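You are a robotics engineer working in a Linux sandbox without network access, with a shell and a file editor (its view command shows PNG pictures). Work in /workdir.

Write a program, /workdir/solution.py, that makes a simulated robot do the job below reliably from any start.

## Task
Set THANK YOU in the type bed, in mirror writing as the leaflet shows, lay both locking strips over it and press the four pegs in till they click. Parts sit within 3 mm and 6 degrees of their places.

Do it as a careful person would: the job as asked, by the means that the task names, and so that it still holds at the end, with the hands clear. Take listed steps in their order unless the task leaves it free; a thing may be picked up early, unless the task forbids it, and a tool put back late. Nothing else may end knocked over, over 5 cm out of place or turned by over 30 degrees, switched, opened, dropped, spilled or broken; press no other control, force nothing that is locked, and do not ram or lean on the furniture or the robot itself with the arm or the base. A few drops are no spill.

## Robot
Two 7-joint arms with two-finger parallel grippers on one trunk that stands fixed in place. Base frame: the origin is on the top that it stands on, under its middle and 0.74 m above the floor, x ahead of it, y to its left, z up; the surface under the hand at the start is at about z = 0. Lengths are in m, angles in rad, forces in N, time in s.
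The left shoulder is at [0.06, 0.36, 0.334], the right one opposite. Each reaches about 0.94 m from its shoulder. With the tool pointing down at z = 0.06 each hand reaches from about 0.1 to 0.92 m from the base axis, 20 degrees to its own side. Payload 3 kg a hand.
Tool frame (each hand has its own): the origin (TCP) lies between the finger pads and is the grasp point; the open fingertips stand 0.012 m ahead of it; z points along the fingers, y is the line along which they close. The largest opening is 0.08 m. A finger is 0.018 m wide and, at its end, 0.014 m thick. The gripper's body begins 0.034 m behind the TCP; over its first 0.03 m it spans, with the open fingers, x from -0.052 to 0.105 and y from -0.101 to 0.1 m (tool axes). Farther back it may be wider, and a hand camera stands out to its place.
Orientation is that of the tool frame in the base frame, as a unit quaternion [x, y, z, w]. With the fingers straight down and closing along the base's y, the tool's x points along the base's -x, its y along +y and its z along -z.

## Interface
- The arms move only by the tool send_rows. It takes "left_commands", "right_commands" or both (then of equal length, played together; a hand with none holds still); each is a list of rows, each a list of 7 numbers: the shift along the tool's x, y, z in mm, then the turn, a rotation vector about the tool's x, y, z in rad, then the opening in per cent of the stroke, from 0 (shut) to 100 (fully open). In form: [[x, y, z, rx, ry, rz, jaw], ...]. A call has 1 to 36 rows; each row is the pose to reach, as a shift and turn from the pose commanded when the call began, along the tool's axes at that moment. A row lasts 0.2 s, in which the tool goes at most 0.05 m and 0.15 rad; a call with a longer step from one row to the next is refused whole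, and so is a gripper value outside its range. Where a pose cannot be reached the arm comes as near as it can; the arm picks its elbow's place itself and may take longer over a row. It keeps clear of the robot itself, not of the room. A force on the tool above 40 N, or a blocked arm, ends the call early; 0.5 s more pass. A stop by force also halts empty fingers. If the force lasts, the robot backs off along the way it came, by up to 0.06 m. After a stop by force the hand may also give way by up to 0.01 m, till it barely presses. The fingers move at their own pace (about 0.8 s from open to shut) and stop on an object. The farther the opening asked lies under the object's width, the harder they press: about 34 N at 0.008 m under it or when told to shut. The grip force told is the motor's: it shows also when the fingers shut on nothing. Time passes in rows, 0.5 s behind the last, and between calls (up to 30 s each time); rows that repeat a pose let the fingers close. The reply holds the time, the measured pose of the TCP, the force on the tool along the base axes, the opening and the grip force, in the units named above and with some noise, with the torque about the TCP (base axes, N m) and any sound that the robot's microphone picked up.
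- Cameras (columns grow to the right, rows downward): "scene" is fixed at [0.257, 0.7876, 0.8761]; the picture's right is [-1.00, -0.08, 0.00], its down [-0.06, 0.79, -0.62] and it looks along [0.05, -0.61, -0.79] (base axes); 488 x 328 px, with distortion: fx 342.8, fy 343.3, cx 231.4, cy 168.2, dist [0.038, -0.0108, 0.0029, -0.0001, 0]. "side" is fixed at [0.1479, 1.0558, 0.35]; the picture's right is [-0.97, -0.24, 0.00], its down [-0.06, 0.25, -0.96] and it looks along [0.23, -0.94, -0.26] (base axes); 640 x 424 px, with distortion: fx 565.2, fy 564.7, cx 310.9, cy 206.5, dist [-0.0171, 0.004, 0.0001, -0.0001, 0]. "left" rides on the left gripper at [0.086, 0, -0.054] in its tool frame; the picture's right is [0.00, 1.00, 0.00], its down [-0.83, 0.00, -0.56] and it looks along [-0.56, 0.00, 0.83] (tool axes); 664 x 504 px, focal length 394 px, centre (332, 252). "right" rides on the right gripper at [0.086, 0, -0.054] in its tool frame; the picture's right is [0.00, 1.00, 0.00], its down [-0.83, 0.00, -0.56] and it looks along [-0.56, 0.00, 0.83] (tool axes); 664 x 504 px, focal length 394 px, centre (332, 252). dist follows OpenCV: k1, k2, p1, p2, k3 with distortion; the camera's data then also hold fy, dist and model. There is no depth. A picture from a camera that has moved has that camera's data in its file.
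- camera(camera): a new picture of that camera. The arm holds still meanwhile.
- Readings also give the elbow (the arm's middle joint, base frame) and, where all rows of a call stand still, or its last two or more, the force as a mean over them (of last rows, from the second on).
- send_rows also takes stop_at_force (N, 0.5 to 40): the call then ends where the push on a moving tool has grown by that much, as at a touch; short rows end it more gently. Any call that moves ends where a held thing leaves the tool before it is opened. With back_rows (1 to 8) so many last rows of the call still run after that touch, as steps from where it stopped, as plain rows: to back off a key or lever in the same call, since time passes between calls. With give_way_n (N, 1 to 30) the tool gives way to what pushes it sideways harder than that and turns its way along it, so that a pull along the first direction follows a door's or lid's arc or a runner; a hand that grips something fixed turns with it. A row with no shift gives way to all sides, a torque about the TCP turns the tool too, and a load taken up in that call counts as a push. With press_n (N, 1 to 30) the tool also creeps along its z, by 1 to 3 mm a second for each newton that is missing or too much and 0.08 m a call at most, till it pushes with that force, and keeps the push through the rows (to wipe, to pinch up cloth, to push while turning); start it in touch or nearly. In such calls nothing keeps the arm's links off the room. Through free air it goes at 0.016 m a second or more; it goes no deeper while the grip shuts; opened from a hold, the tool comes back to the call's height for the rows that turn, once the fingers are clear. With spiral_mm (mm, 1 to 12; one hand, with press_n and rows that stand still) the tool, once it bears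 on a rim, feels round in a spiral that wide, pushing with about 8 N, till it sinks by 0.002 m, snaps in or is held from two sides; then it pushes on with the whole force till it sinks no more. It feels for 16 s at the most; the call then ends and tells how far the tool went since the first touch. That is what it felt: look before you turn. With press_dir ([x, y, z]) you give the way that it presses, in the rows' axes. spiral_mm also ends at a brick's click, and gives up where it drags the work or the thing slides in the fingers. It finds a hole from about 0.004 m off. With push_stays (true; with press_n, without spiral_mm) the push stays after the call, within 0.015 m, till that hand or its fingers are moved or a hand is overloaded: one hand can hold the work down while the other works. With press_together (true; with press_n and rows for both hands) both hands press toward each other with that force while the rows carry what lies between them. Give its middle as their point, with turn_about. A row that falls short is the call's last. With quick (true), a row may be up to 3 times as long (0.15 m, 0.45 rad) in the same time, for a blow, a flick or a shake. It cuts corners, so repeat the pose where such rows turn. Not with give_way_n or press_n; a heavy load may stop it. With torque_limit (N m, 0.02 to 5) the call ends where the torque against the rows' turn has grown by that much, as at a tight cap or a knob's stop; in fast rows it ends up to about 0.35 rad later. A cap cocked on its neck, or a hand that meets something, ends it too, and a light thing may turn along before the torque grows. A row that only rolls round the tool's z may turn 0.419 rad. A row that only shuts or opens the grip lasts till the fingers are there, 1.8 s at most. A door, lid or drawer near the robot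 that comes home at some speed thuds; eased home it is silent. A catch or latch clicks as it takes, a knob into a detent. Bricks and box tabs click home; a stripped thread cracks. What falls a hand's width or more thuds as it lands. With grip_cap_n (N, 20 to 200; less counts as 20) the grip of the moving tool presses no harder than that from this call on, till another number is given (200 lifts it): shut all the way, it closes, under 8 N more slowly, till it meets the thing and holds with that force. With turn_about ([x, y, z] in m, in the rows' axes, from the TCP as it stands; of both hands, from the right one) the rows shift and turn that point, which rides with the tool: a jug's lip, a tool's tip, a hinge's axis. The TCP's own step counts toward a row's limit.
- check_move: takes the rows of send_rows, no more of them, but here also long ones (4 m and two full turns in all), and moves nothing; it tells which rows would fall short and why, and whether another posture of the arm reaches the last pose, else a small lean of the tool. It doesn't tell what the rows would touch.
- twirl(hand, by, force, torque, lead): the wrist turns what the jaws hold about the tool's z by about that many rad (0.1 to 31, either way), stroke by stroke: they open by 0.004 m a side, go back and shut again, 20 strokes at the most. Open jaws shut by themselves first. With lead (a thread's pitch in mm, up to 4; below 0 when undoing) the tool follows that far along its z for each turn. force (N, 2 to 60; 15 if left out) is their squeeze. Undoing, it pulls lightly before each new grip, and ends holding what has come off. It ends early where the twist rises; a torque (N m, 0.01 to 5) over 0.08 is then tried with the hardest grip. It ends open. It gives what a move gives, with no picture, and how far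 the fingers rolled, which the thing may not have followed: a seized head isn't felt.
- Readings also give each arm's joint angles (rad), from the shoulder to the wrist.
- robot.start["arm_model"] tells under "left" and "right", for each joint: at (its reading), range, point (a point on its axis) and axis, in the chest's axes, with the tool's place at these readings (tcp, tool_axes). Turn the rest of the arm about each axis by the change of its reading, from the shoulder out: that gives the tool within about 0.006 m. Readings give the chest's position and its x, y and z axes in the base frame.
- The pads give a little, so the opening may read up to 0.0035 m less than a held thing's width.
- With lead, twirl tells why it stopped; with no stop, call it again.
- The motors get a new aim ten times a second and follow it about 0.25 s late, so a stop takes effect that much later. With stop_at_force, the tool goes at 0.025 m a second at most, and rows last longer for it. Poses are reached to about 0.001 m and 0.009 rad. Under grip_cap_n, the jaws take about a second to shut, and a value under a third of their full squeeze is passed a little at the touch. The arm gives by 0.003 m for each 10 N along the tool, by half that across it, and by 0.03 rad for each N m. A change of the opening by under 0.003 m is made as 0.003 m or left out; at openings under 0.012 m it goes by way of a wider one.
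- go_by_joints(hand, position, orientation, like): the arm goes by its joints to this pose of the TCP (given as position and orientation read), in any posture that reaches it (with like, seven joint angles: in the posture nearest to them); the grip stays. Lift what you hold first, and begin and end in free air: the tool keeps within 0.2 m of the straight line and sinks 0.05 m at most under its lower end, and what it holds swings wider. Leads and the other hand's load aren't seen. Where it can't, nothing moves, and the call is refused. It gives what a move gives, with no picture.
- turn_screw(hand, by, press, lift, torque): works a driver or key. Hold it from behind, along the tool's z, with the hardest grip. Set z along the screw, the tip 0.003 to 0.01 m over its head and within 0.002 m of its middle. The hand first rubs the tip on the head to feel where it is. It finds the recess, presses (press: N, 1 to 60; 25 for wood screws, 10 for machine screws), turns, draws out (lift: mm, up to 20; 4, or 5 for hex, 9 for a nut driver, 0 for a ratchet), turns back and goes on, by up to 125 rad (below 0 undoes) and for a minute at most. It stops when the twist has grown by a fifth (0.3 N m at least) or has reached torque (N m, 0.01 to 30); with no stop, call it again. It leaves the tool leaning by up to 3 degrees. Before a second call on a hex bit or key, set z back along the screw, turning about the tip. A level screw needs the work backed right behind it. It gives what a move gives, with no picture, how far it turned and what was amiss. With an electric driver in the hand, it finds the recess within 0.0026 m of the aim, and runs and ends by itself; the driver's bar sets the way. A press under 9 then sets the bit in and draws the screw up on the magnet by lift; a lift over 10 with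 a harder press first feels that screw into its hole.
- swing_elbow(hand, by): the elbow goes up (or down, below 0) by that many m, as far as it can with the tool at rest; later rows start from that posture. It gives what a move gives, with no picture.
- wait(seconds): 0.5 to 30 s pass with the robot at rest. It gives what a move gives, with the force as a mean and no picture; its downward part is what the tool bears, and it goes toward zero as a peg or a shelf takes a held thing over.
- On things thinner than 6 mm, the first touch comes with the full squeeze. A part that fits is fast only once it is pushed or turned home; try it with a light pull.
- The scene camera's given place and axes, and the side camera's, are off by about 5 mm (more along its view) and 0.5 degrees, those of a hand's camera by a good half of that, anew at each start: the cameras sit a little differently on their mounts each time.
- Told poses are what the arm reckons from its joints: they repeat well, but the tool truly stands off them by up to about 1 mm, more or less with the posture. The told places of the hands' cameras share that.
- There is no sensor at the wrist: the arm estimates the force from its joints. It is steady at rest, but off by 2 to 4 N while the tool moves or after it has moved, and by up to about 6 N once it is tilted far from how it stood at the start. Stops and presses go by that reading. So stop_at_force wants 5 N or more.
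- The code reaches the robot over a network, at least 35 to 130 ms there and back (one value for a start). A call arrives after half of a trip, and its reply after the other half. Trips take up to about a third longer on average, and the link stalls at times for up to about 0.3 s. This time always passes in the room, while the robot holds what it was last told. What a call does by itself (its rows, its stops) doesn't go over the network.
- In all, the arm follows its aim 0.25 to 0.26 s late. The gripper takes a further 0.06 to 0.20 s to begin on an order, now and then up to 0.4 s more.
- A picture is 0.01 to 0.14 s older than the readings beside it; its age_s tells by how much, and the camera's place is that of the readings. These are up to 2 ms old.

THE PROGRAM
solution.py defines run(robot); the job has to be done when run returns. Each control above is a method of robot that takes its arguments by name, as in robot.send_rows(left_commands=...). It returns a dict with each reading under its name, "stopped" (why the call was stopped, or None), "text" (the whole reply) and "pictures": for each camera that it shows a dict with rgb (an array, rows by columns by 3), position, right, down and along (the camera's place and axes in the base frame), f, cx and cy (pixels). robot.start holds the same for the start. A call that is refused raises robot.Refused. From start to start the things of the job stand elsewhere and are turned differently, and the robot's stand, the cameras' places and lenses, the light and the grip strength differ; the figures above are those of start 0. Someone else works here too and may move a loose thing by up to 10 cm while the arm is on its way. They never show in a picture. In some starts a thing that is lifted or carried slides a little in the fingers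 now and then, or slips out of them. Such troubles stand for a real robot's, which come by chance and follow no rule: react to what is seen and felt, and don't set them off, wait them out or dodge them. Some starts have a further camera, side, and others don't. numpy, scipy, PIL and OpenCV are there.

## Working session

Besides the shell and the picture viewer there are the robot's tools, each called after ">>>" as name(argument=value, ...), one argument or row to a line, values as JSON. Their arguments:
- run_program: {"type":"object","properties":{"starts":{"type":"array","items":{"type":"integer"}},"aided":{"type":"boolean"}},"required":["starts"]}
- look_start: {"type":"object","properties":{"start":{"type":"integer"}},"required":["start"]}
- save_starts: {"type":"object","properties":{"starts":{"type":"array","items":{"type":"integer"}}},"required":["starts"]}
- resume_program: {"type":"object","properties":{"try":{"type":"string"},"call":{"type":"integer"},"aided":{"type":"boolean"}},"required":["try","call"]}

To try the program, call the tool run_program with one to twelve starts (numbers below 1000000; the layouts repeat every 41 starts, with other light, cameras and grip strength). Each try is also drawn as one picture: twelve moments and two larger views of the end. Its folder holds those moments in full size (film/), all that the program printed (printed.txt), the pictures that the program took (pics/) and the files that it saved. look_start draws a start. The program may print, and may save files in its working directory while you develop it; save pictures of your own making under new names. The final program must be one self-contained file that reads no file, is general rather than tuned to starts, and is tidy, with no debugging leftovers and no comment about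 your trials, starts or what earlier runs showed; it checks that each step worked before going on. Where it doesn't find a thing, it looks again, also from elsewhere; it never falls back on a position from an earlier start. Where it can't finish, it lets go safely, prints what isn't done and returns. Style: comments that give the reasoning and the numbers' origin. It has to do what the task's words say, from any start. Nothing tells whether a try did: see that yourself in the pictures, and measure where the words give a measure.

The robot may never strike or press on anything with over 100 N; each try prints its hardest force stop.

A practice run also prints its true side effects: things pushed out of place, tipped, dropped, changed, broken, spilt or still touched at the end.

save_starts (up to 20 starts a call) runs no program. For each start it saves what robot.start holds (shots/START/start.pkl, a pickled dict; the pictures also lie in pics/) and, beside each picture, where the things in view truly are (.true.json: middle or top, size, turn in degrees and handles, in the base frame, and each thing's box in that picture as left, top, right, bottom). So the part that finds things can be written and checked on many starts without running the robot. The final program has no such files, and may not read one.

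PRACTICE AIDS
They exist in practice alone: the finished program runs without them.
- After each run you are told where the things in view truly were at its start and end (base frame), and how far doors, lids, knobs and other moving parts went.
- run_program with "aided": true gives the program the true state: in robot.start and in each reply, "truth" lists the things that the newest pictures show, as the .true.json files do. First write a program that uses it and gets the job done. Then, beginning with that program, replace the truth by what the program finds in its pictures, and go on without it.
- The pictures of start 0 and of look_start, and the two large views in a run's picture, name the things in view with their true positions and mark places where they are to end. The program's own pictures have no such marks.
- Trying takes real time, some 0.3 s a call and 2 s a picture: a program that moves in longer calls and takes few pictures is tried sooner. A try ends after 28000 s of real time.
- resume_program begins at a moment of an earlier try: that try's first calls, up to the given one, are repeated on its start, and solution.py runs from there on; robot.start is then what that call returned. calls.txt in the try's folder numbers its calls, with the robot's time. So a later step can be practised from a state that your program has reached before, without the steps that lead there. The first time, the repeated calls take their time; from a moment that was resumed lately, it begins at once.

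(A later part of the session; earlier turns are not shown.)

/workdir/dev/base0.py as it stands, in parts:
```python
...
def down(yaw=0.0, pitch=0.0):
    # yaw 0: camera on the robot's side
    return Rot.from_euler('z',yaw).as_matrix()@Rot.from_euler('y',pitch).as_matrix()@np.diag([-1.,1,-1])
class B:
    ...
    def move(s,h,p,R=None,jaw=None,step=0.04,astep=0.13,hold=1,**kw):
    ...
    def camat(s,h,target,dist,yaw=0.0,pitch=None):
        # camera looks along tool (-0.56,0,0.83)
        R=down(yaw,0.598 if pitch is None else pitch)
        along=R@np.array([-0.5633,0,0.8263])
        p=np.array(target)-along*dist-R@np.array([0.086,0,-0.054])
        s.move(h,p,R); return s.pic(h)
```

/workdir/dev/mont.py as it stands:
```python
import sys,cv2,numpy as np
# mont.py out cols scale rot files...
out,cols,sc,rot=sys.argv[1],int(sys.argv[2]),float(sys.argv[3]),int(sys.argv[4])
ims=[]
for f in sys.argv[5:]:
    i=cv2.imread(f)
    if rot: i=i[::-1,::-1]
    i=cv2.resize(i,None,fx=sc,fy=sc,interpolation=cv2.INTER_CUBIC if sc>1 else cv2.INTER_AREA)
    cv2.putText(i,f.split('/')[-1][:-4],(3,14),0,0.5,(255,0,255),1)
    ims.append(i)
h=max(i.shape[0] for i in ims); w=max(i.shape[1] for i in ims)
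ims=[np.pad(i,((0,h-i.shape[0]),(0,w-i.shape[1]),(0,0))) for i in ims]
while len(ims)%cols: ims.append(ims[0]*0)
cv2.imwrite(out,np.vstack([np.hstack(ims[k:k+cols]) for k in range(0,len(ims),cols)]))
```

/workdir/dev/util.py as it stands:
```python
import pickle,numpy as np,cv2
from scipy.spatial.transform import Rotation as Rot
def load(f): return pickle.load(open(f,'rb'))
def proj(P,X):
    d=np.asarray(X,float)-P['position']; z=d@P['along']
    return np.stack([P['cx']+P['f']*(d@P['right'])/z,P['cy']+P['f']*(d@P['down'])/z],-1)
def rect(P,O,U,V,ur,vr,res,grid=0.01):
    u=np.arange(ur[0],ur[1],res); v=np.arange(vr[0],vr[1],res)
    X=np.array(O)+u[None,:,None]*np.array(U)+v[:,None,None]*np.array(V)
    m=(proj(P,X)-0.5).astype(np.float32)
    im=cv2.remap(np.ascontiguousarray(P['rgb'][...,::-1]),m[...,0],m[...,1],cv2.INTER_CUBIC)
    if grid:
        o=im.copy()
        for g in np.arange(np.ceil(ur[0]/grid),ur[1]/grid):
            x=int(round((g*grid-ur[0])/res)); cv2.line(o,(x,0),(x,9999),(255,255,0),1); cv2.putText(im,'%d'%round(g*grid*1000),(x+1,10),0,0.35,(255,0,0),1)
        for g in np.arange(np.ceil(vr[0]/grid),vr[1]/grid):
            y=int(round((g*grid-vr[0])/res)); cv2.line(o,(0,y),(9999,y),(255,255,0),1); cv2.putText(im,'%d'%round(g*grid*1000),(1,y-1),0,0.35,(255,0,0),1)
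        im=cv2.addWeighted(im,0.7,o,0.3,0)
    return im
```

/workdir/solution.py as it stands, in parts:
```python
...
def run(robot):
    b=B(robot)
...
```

View /workdir/pics/a.png

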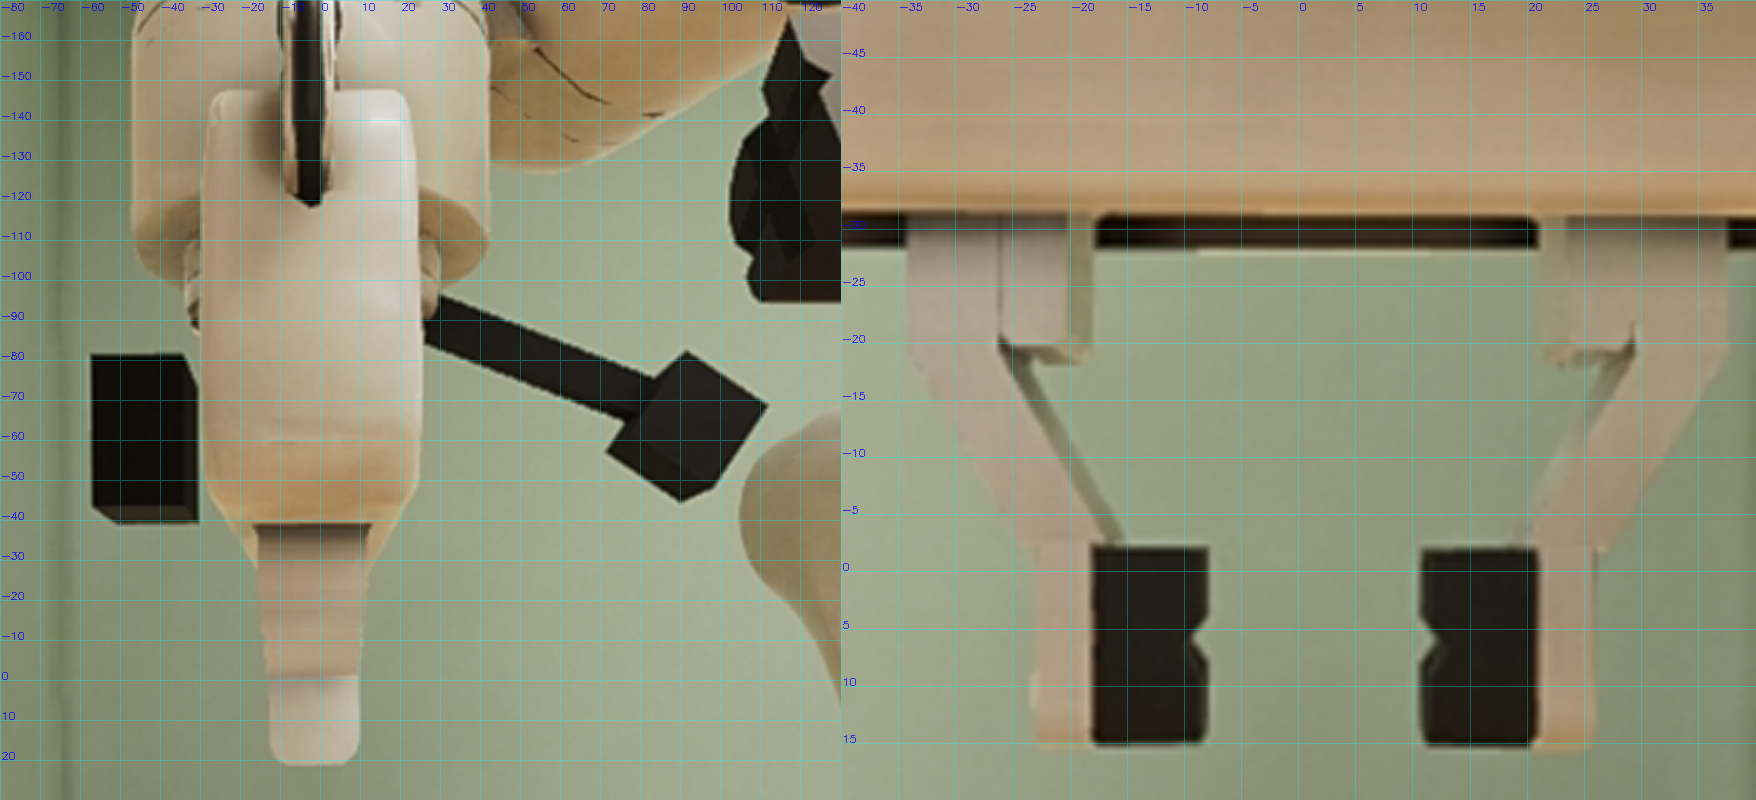

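View /workdir/pics/b.png

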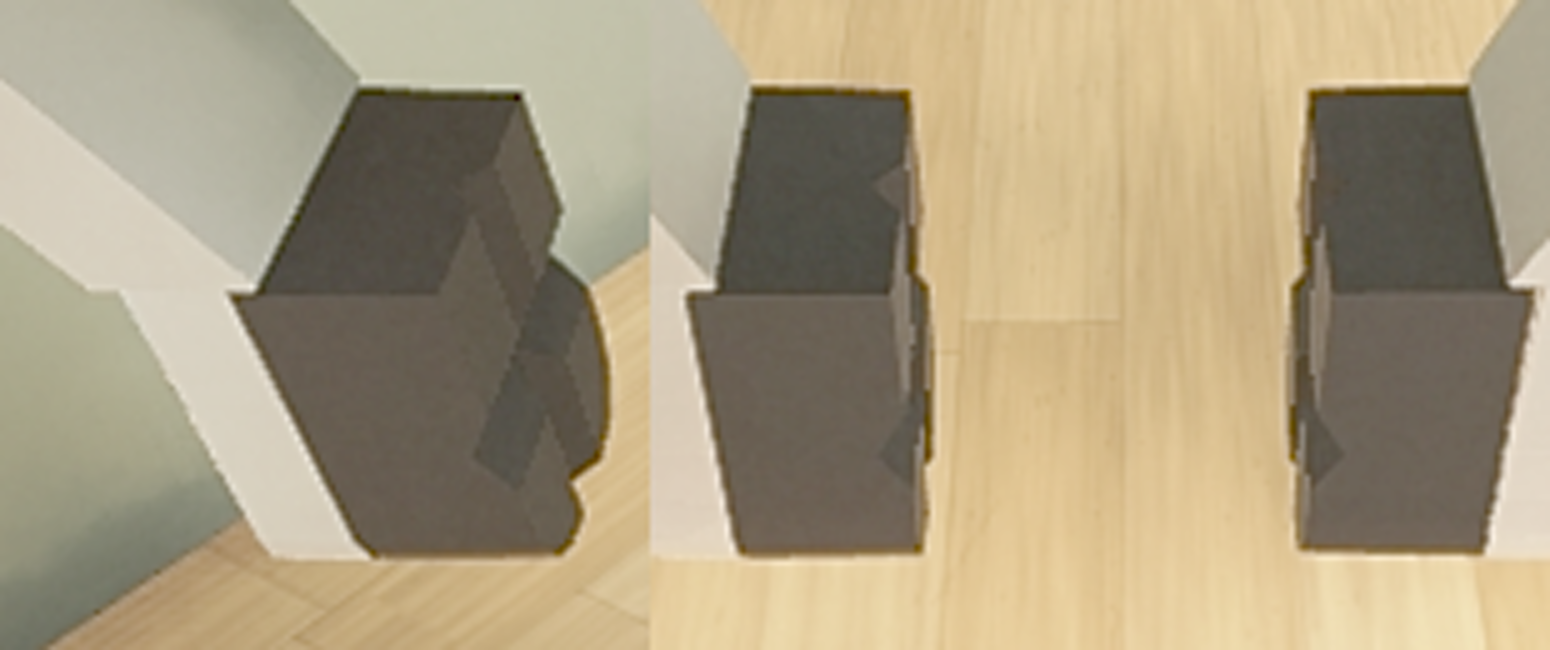

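```bash
cd /workdir; cat dev/base0.py > solution.py; cat >> solution.py <<'E'
def run(robot):
    b=B(robot)
    b.move('right',[0.45,-0.45,0.3],down(0))
    b.move('left',[0.35,0.2,0.3],down(0))
    c=[0.28,0.103,0.02]
    for yaw,pitch,d in [(0,0.598,0.35),(0,0.598,0.22),(-0.8,0.598,0.22),(-1.57,0.598,0.25),(-1.57,0.1,0.25),(-0.8,0.0,0.22),(0,0.05,0.22),(0.7,0.2,0.25),(0.7,0.598,0.25),(0,0.9,0.25)]:
        b.camat('left',c,d,yaw,pitch)
    b.move('left',[0.35,0.2,0.16],down(0))
    # block T, peg
    for tgt,yaw,pitch,d in [([0.382,0.247,0.02],-0.07,0.598,0.15),([0.382,0.247,0.02],-0.07,0.0,0.17),([0.382,0.247,0.02],-0.8,0.0,0.17),([0.382,0.247,0.02],-1.64,0.0,0.17),
                     ([0.341,0.222,0.01],0,0.598,0.15),([0.33,0.424,0.004],0.08,0.598,0.2),([0.33,0.424,0.004],-0.8,0.3,0.22),([0.417,0.127,0.004],0,0.598,0.17),([0.417,0.127,0.004],0,0.0,0.19),
                     ([0.40,-0.11,0.02],0,0.598,0.2),([0.40,-0.11,0.02],0,0.0,0.2)]:
        b.camat('left',tgt,d,yaw,pitch)
    b.move('left',[0.35,0.2,0.16],down(0))
    b.camat('left',[0.429,0.376,0.035],0.14,0,0.598)
    b.camat('left',[0.449,-0.023,0.035],0.14,0,0.598)
    b.camat('left',[0.29,-0.015,0.035],0.14,0,0.598)
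    b.camat('left',[0.23,-0.095,0.035],0.14,0,0.598)
    b.move('left',[0.35,0.4,0.25],down(0))
    b.move('right',[0.35,-0.1,0.25],down(0))
    b.camat('right',[0.264,-0.176,0.035],0.14,0,0.598)
    b.camat('right',[0.141,0.199,0.035],0.16,0,0.598)
    b.move('right',[0.3,0.1,0.2],down(0))
    b.camat('right',[0.08,0.042,0.035],0.2,1.57,0.598)
    b.move('right',[0.3,0.1,0.3],down(0))
    b.camat('right',[0.1,0.0,0.0],0.35,0,0.9)
E
python3 - <<'E'
s=open('/workdir/solution.py').read()
s=s.replace("""    b.camat('right',[0.08,0.042,0.035],0.2,1.57,0.598)
""","""    b.camat('right',[0.08,0.042,0.035],0.2,0,1.1)
""").replace("b.camat('right',[0.141,0.199,0.035],0.16,0,0.598)","b.camat('right',[0.141,0.199,0.035],0.18,0,0.9)").replace("b.camat('right',[0.1,0.0,0.0],0.35,0,0.9)","b.camat('right',[0.05,0.0,0.05],0.35,0,1.2)")
open('/workdir/solution.py','w').write(s)
E
```

```text
(no output)
```

>>> run_program(
  starts=[0],
  aided=true,
)

```text
start 0: the program ran to its end; ended at 82 s after 66 calls; force stops 0; side effects: none; picture: runs/007_start0/film.png
truly, at the start (base frame, m): letter t block middle [0.382, 0.247, 0.019], turned -94.0 degrees; letter h block middle [0.29, -0.015, 0.019], turned 174.0 degrees; letter a block middle [0.429, 0.376, 0.019], turned 89.0 degrees; letter n block middle [0.449, -0.023, 0.019], turned 23.0 degrees; letter k block middle [0.141, 0.199, 0.019], turned -81.0 degrees; long locking strip middle [0.33, 0.424, 0.004], turned 95.0 degrees; letter y block middle [0.264, -0.176, 0.019], turned -162.0 degrees; letter o block middle [0.187, 0.322, 0.019], turned -32.0 degrees; letter u block middle [0.08, 0.042, 0.019], turned 19.0 degrees; short locking strip middle [0.417, 0.127, 0.004], turned -38.0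 degrees; locking peg middle [0.452, 0.255, 0.009], turned 30.0 degrees; locking peg middle [0.341, 0.222, 0.009], turned 92.0 degrees; locking peg middle [0.077, -0.214, 0.009], turned 158.0 degrees; locking peg middle [0.515, -0.07, 0.009], turned -60.0 degrees; leaflet middle [0.605, 0.252, 0.133], turned -91.0 degrees; carton of blank cards middle [0.64, -0.47, 0.035], turned -83.0 degrees
truly, at the end (base frame, m): letter t block middle [0.382, 0.247, 0.019], turned -94.0 degrees; letter h block middle [0.29, -0.015, 0.019], turned 174.0 degrees; letter a block middle [0.429, 0.376, 0.019], turned 89.0 degrees; letter n block middle [0.449, -0.023, 0.019], turned 23.0 degrees; letter k block middle [0.141, 0.199, 0.019], turned -81.0 degrees; long locking strip middle [0.33, 0.424, 0.004], turned 95.0 degrees; letter y block middle [0.264, -0.176, 0.019], turned -162.0 degrees; letter o block middle [0.187, 0.322, 0.019], turned -32.0 degrees; letter u block middle [0.08, 0.042, 0.019], turned 19.0 degrees; short locking strip middle [0.417, 0.127, 0.004], turned -38.0 degrees; locking peg middle [0.452, 0.255, 0.009], turned 30.0 degrees; locking peg middle [0.341, 0.222, 0.009], turned 92.0 degrees; locking peg middle [0.077, -0.214, 0.009], turned 158.0 degrees; locking peg middle [0.515, -0.07, 0.009], turned -60.0 degrees; letter l block middle [0.23, -0.095, 0.019], turned -110.0 degrees; letter e block middle [0.235, 0.46, 0.019], turned -75.0 degrees
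.2] w 0.08 t 41.6
move left [0.4576 0.127  0.081 ] err [ 0.4  0.1 -0.5] 0.0029 q [0.372, 0.468, 0.073, 2.11, 0.234, 1.127, 0.286] F [-1.1, -2.4, -0.8] w 0.08 t 44.3
move left [0.396 0.127 0.107] err [-0.7  0.4  0.3] 0.0066 q [0.539, 0.073, 0.065, 2.702, -0.01, 0.365, 0.609] F [0.3, -0.6, 0.8] w 0.08 t 46.3
move left [ 0.4406 -0.11    0.127 ] err [-0.7  0.   0.4] 0.0037 q [0.602, 0.686, 0.204, 1.613, 0.293, 1.304, 0.648] F [-2.0, -1.8, -1.0] w 0.08 t 48.5
move left [ 0.3733 -0.11    0.1313] err [-0.5 -0.5  0.4] 0.006 q [0.892, 0.351, 0.093, 2.169, -0.054, 0.62, 1.025] F [0.2, -2.2, 0.2] w 0.08 t 50.4
move left [0.35 0.2  0.16] err [-0.2  0.3  0.6] 0.002 q [0.578, -0.314, -0.089, 2.936, -0.056, 0.52, 0.545] F [-1.1, -2.0, -0.1] w 0.08 t 53.0
move left [0.4696 0.376  0.082 ] err [-0.6  0.6 -0.2] 0.0021 q [0.384, 0.412, -0.412, 2.251, 0.152, 1.119, -0.155] F [-1.5, -1.3, 0.1] w 0.08 t 54.9
move left [ 0.4896 -0.023   0.082 ] err [-0.8 -0.2  0.2] 0.0032 q [0.698, 0.707, -0.084, 1.679, 0.403, 1.29, 0.401] F [-1.1, -1.4, 0.7] w 0.08 t 57.9
move left [ 0.3306 -0.015   0.082 ] err [-0.3  0.   0.4] 0.0032 q [0.834, 0.414, -0.023, 2.206, 0.508, 1.021, 0.431] F [-0.9, -1.9, -0.7] w 0.08 t 59.6
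move left [ 0.2706 -0.095   0.082 ] err [-0.4  0.2  0.3] 0.0032 q [0.929, 0.464, 0.07, 2.129, 0.564, 0.977, 0.576] F [-1.1, -0.7, -0.3] w 0.08 t 61.0
move left [0.35 0.4  0.25] err [-0.1  0.3  0.4] 0.0082 q [0.232, -0.785, -0.415, 2.941, -0.356, 0.976, 0.133] F [-0.4, -1.3, 0.3] w 0.08 t 64.7
move right [ 0.35 -0.1   0.25] err [-0.8  0.1 -0.1] 0.002 q [0.3, -0.401, 0.445, 2.683, 0.227, 0.84, 0.56] F [-1.3, -0.2, 1.5] w 0.08 t 67.4
move right [ 0.3046 -0.176   0.082 ] err [ 0.1 -0.7  0.5] 0.0031 q [0.22, 0.148, 0.286, 2.658, 0.309, 0.902, 0.251] F [-1.4, 0.7, 0.9] w 0.08 t 69.2
move right [0.2056 0.199  0.1059] err [-0.5 -0.3  0.6] 0.0021 q [0.634, 0.745, 0.527, 1.801, 0.476, 1.168, 0.817] F [-0.6, 0.3, -1.6] w 0.08 t 72.0
move right [0.3 0.1 0.2] err [-0.2 -0.4  0.4] 0.0035 q [0.737, 0.108, 0.353, 2.316, -0.058, 0.723, 1.133] F [-0.9, 1.0, -1.6] w 0.08 t 74.3
move right [0.1671 0.042  0.1092] err [-0.3 -0.2  0.3] 0.0048 q [0.52, 0.469, 0.45, 2.283, 0.696, 1.251, 0.48] F [-1.0, 0.8, -1.0] w 0.08 t 76.9
move right [0.3 0.1 0.3] err [0.  0.1 0.4] 0.0028 q [0.618, -0.056, 0.466, 2.215, 0.033, 0.977, 1.068] F [-3.0, 0.4, -1.0] w 0.08 t 79.5
move right [0.2289 0.     0.2388] err [0.3 0.  0.6] 0.0026 q [0.456, 0.229, 0.318, 2.218, 0.674, 1.698, 0.515] F [-0.5, 1.0, -0.3] w 0.08 t 82.3
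```

```bash
cd /workdir; P=runs/007_start0/pics; F=($(ls $P/0*.png | grep -v 000_)); echo ${#F[@]}; python3 dev/mont.py pics/a.png 4 0.72 1 ${F[@]:0:12};  python3 dev/mont.py pics/b.png 4 0.72 1 ${F[@]:12:20}
```

```text
29
```

View /workdir/pics/a.png

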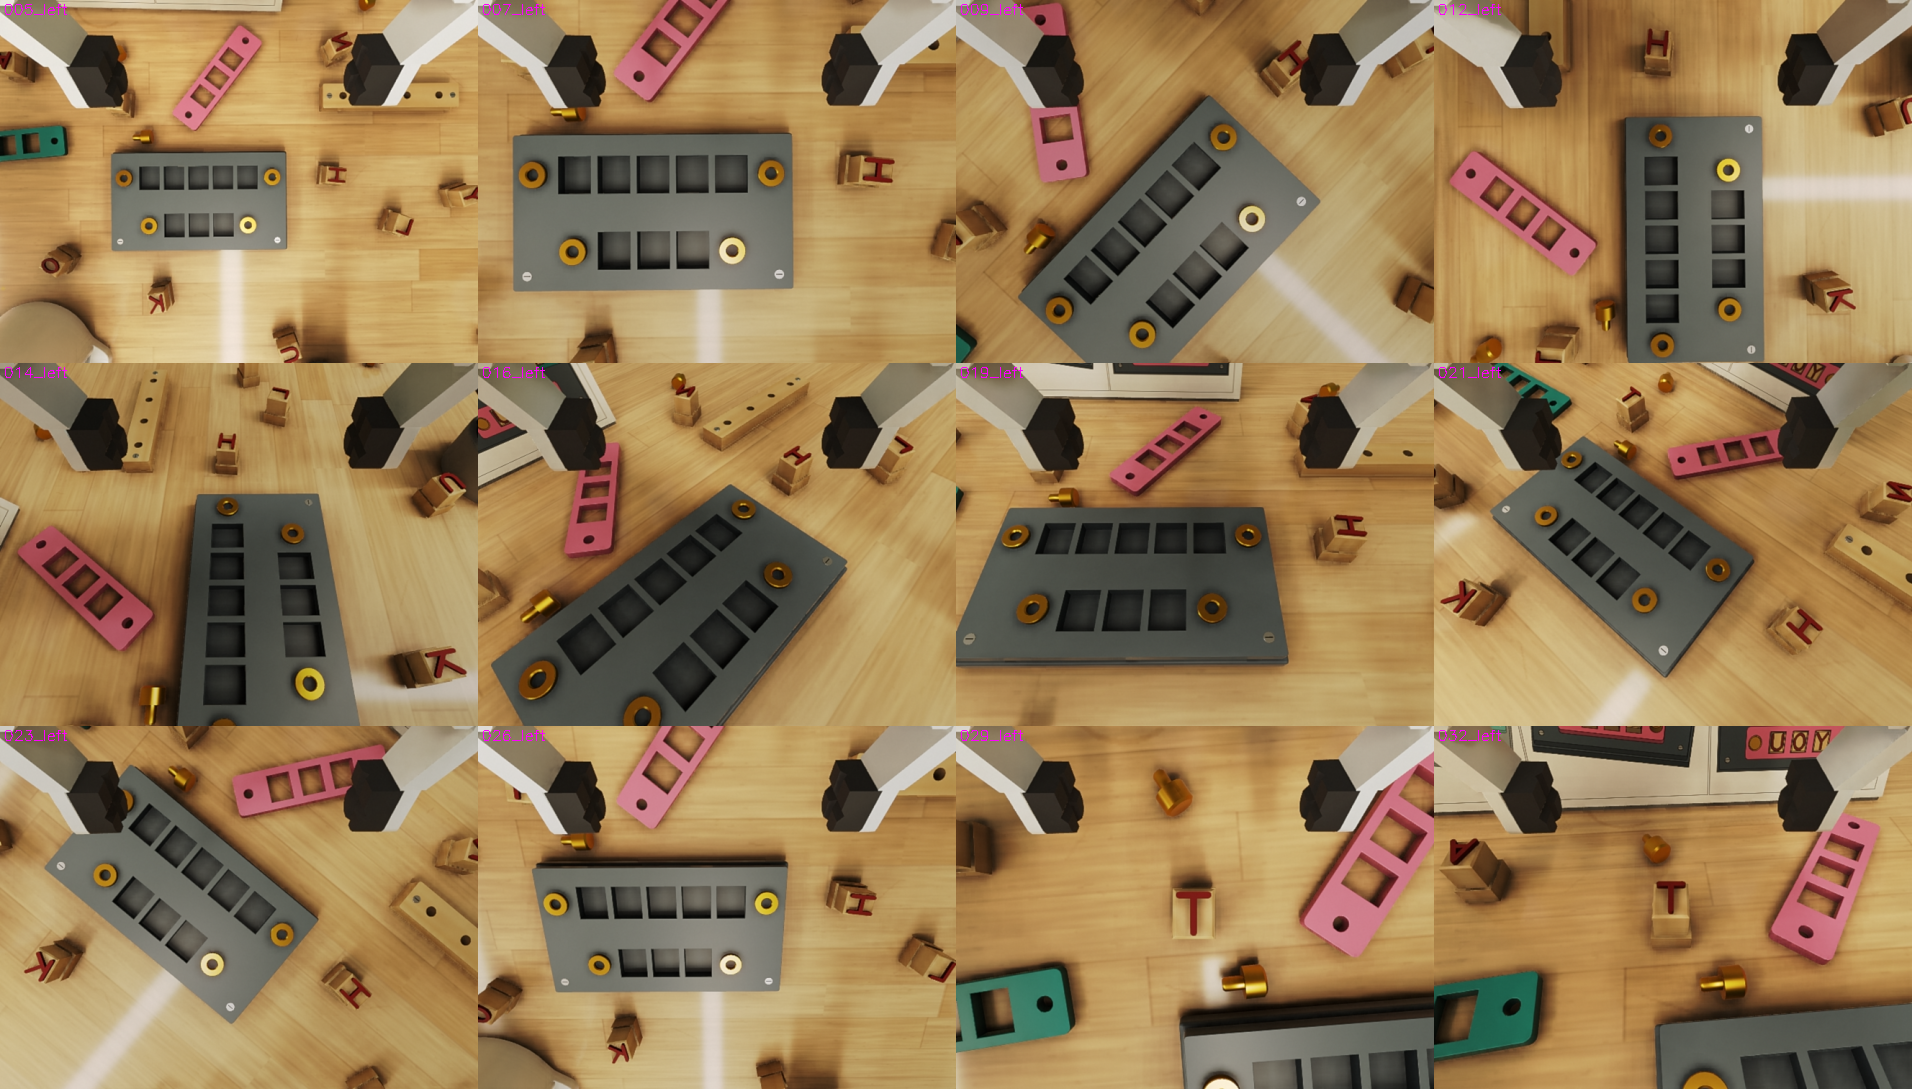

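View /workdir/pics/b.png

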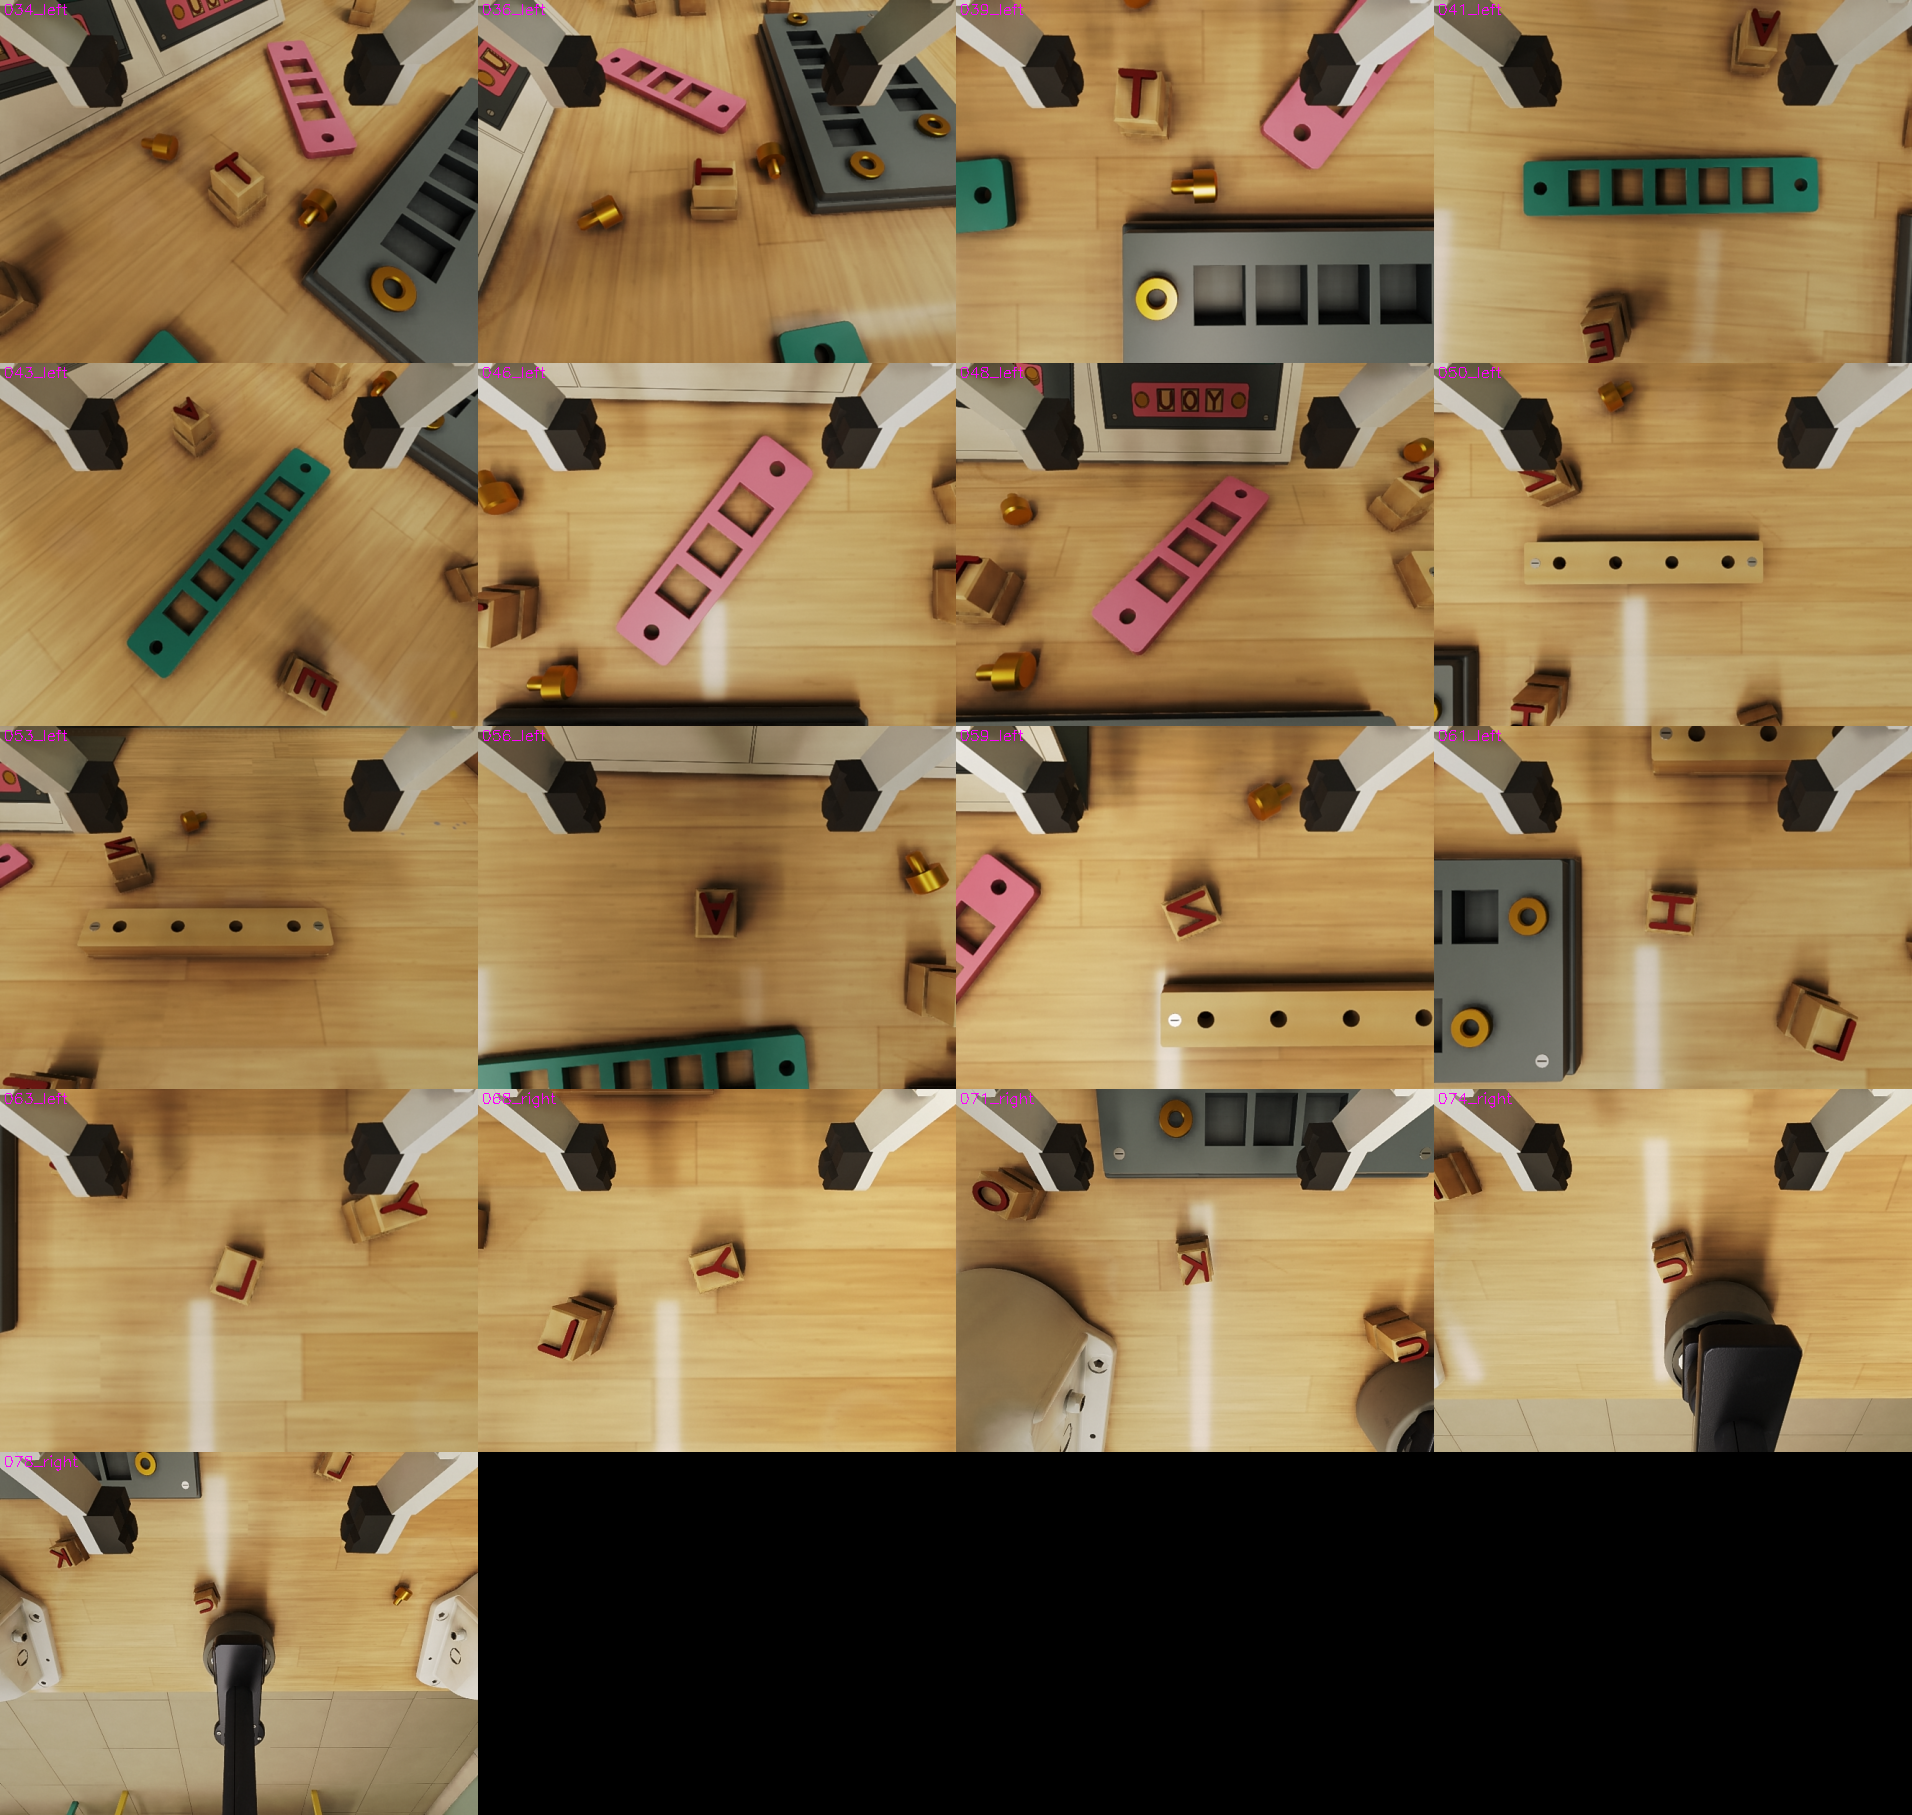

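```bash
cd /workdir; cat > dev/ba.py <<'E'
import sys; sys.path.insert(0,'/workdir/dev')
from util import *
from scipy.optimize import least_squares
from scipy.ndimage import map_coordinates, gaussian_filter1d
def corr(P,c):
    """apply mount correction c (shift in cam axes, rotvec in cam axes)"""
    C=np.array([P['right'],P['down'],P['along']]).T
    u,_,vt=np.linalg.svd(C); C=u@vt
    Q=dict(P); Q['position']=P['position']+C@c[:3]; C=C@Rot.from_rotvec(c[3:6]).as_matrix()
    Q['right'],Q['down'],Q['along']=C.T
    if len(c)>6: Q['f']=P['f']*(1+c[6])
    return Q
def seg(a,b,n,m=0.15):
    t=np.linspace(m,1-m,n)[:,None]; a=np.array(a,float); b=np.array(b,float)
    return a+t*(b-a), np.tile((b-a)/np.linalg.norm(b-a),(n,1))
def rectpts(cx,cy,w,l,z,n=5):
    c=[(cx-w/2,cy-l/2,z),(cx+w/2,cy-l/2,z),(cx+w/2,cy+l/2,z),(cx-w/2,cy+l/2,z)]
    return [seg(c[i],c[(i+1)%4],n) for i in range(4)]
def circ(cx,cy,r,z,n=16):
    a=np.arange(n)*2*np.pi/n
    return [(np.c_[cx+r*np.cos(a),cy+r*np.sin(a),np.full(n,z)],np.c_[-np.sin(a),np.cos(a),np.zeros(n)])]
def cat(L): return np.vstack([l[0] for l in L]),np.vstack([l[1] for l in L])
def place(X,T,x,y,yaw):
    R=Rot.from_euler('z',yaw).as_matrix(); return X@R.T+[x,y,0],T@R.T
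def fingerfree(u):
    x=np.abs(u[:,0]-332)
    return (u[:,0]>8)&(u[:,0]<656)&(u[:,1]>8)&(u[:,1]<496)&~((x>130)&(u[:,1]>345))
def measure(P,X,T,reach,sign=0,chan=None):
    u=proj(P,X); t=proj(P,X+T*1e-4)-u; t/=np.linalg.norm(t,axis=1)[:,None]; n=np.c_[-t[:,1],t[:,0]]
    s=np.arange(-reach-2,reach+2.01,0.25)
    im=P['rgb'].astype(np.float32) if chan is None else chan(P['rgb'].astype(np.float32))[...,None]
    prof=0
    for o in(-1,0,1):
        g=(u[:,None]+s[None,:,None]*n[:,None]+o*t[:,None]-0.5).astype(np.float32)
        prof=prof+np.stack([map_coordinates(im[...,k],[g[...,1],g[...,0]],order=1) for k in range(im.shape[2])],-1)/3
    d=gaussian_filter1d(prof,2.5,axis=1,order=1)*4
    m=np.linalg.norm(d,axis=2) if not sign else sign*d.sum(2)
    m[:,:8]=0; m[:,-8:]=0
    k=m.argmax(1); i=np.arange(len(k)); k=np.clip(k,1,len(s)-2)
    a,b,c=m[i,k-1],m[i,k],m[i,k+1]
    off=s[k]+0.25*0.5*(a-c)/np.minimum(a-2*b+c,-1e-6)
    ok=(b>5)&(np.abs(s[k])<reach-0.1)&fingerfree(u)
    return u+off[:,None]*n,n,ok
if __name__=='__main__':
    V=[load('runs/007_start0/v%03d.pkl'%i) for i in range(1,11)]
    names='x y yaw z pitch w l row'.split()
    def model(p):
        x,y,yaw,z,pitch,w,l,row=p[:8]
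        L=[]
        for i in range(-2,3): L+=rectpts(i*pitch,row/2,w,l,z)
        for i in range(-1,2): L+=rectpts(i*pitch,-row/2,w,l,z)
        return place(*cat(L),x,y,yaw)
    p=np.array([0.258,0.107,-np.pi/2+0.012,0.02,0.03,0.025,0.029,0.058]+[0.]*7)
    ims=[rect(P,[0.26,0.107,0.02],[0,-1,0],[-1,0,0],(-0.13,0.13),(-0.08,0.08),0.0003) for P in (V[1],V[3],V[6],V[9])]
    cv2.imwrite('pics/a.png',np.vstack([np.hstack(ims[:2]),np.hstack(ims[2:])]))
E
python3 dev/ba.py
```

```text
(no output)
```

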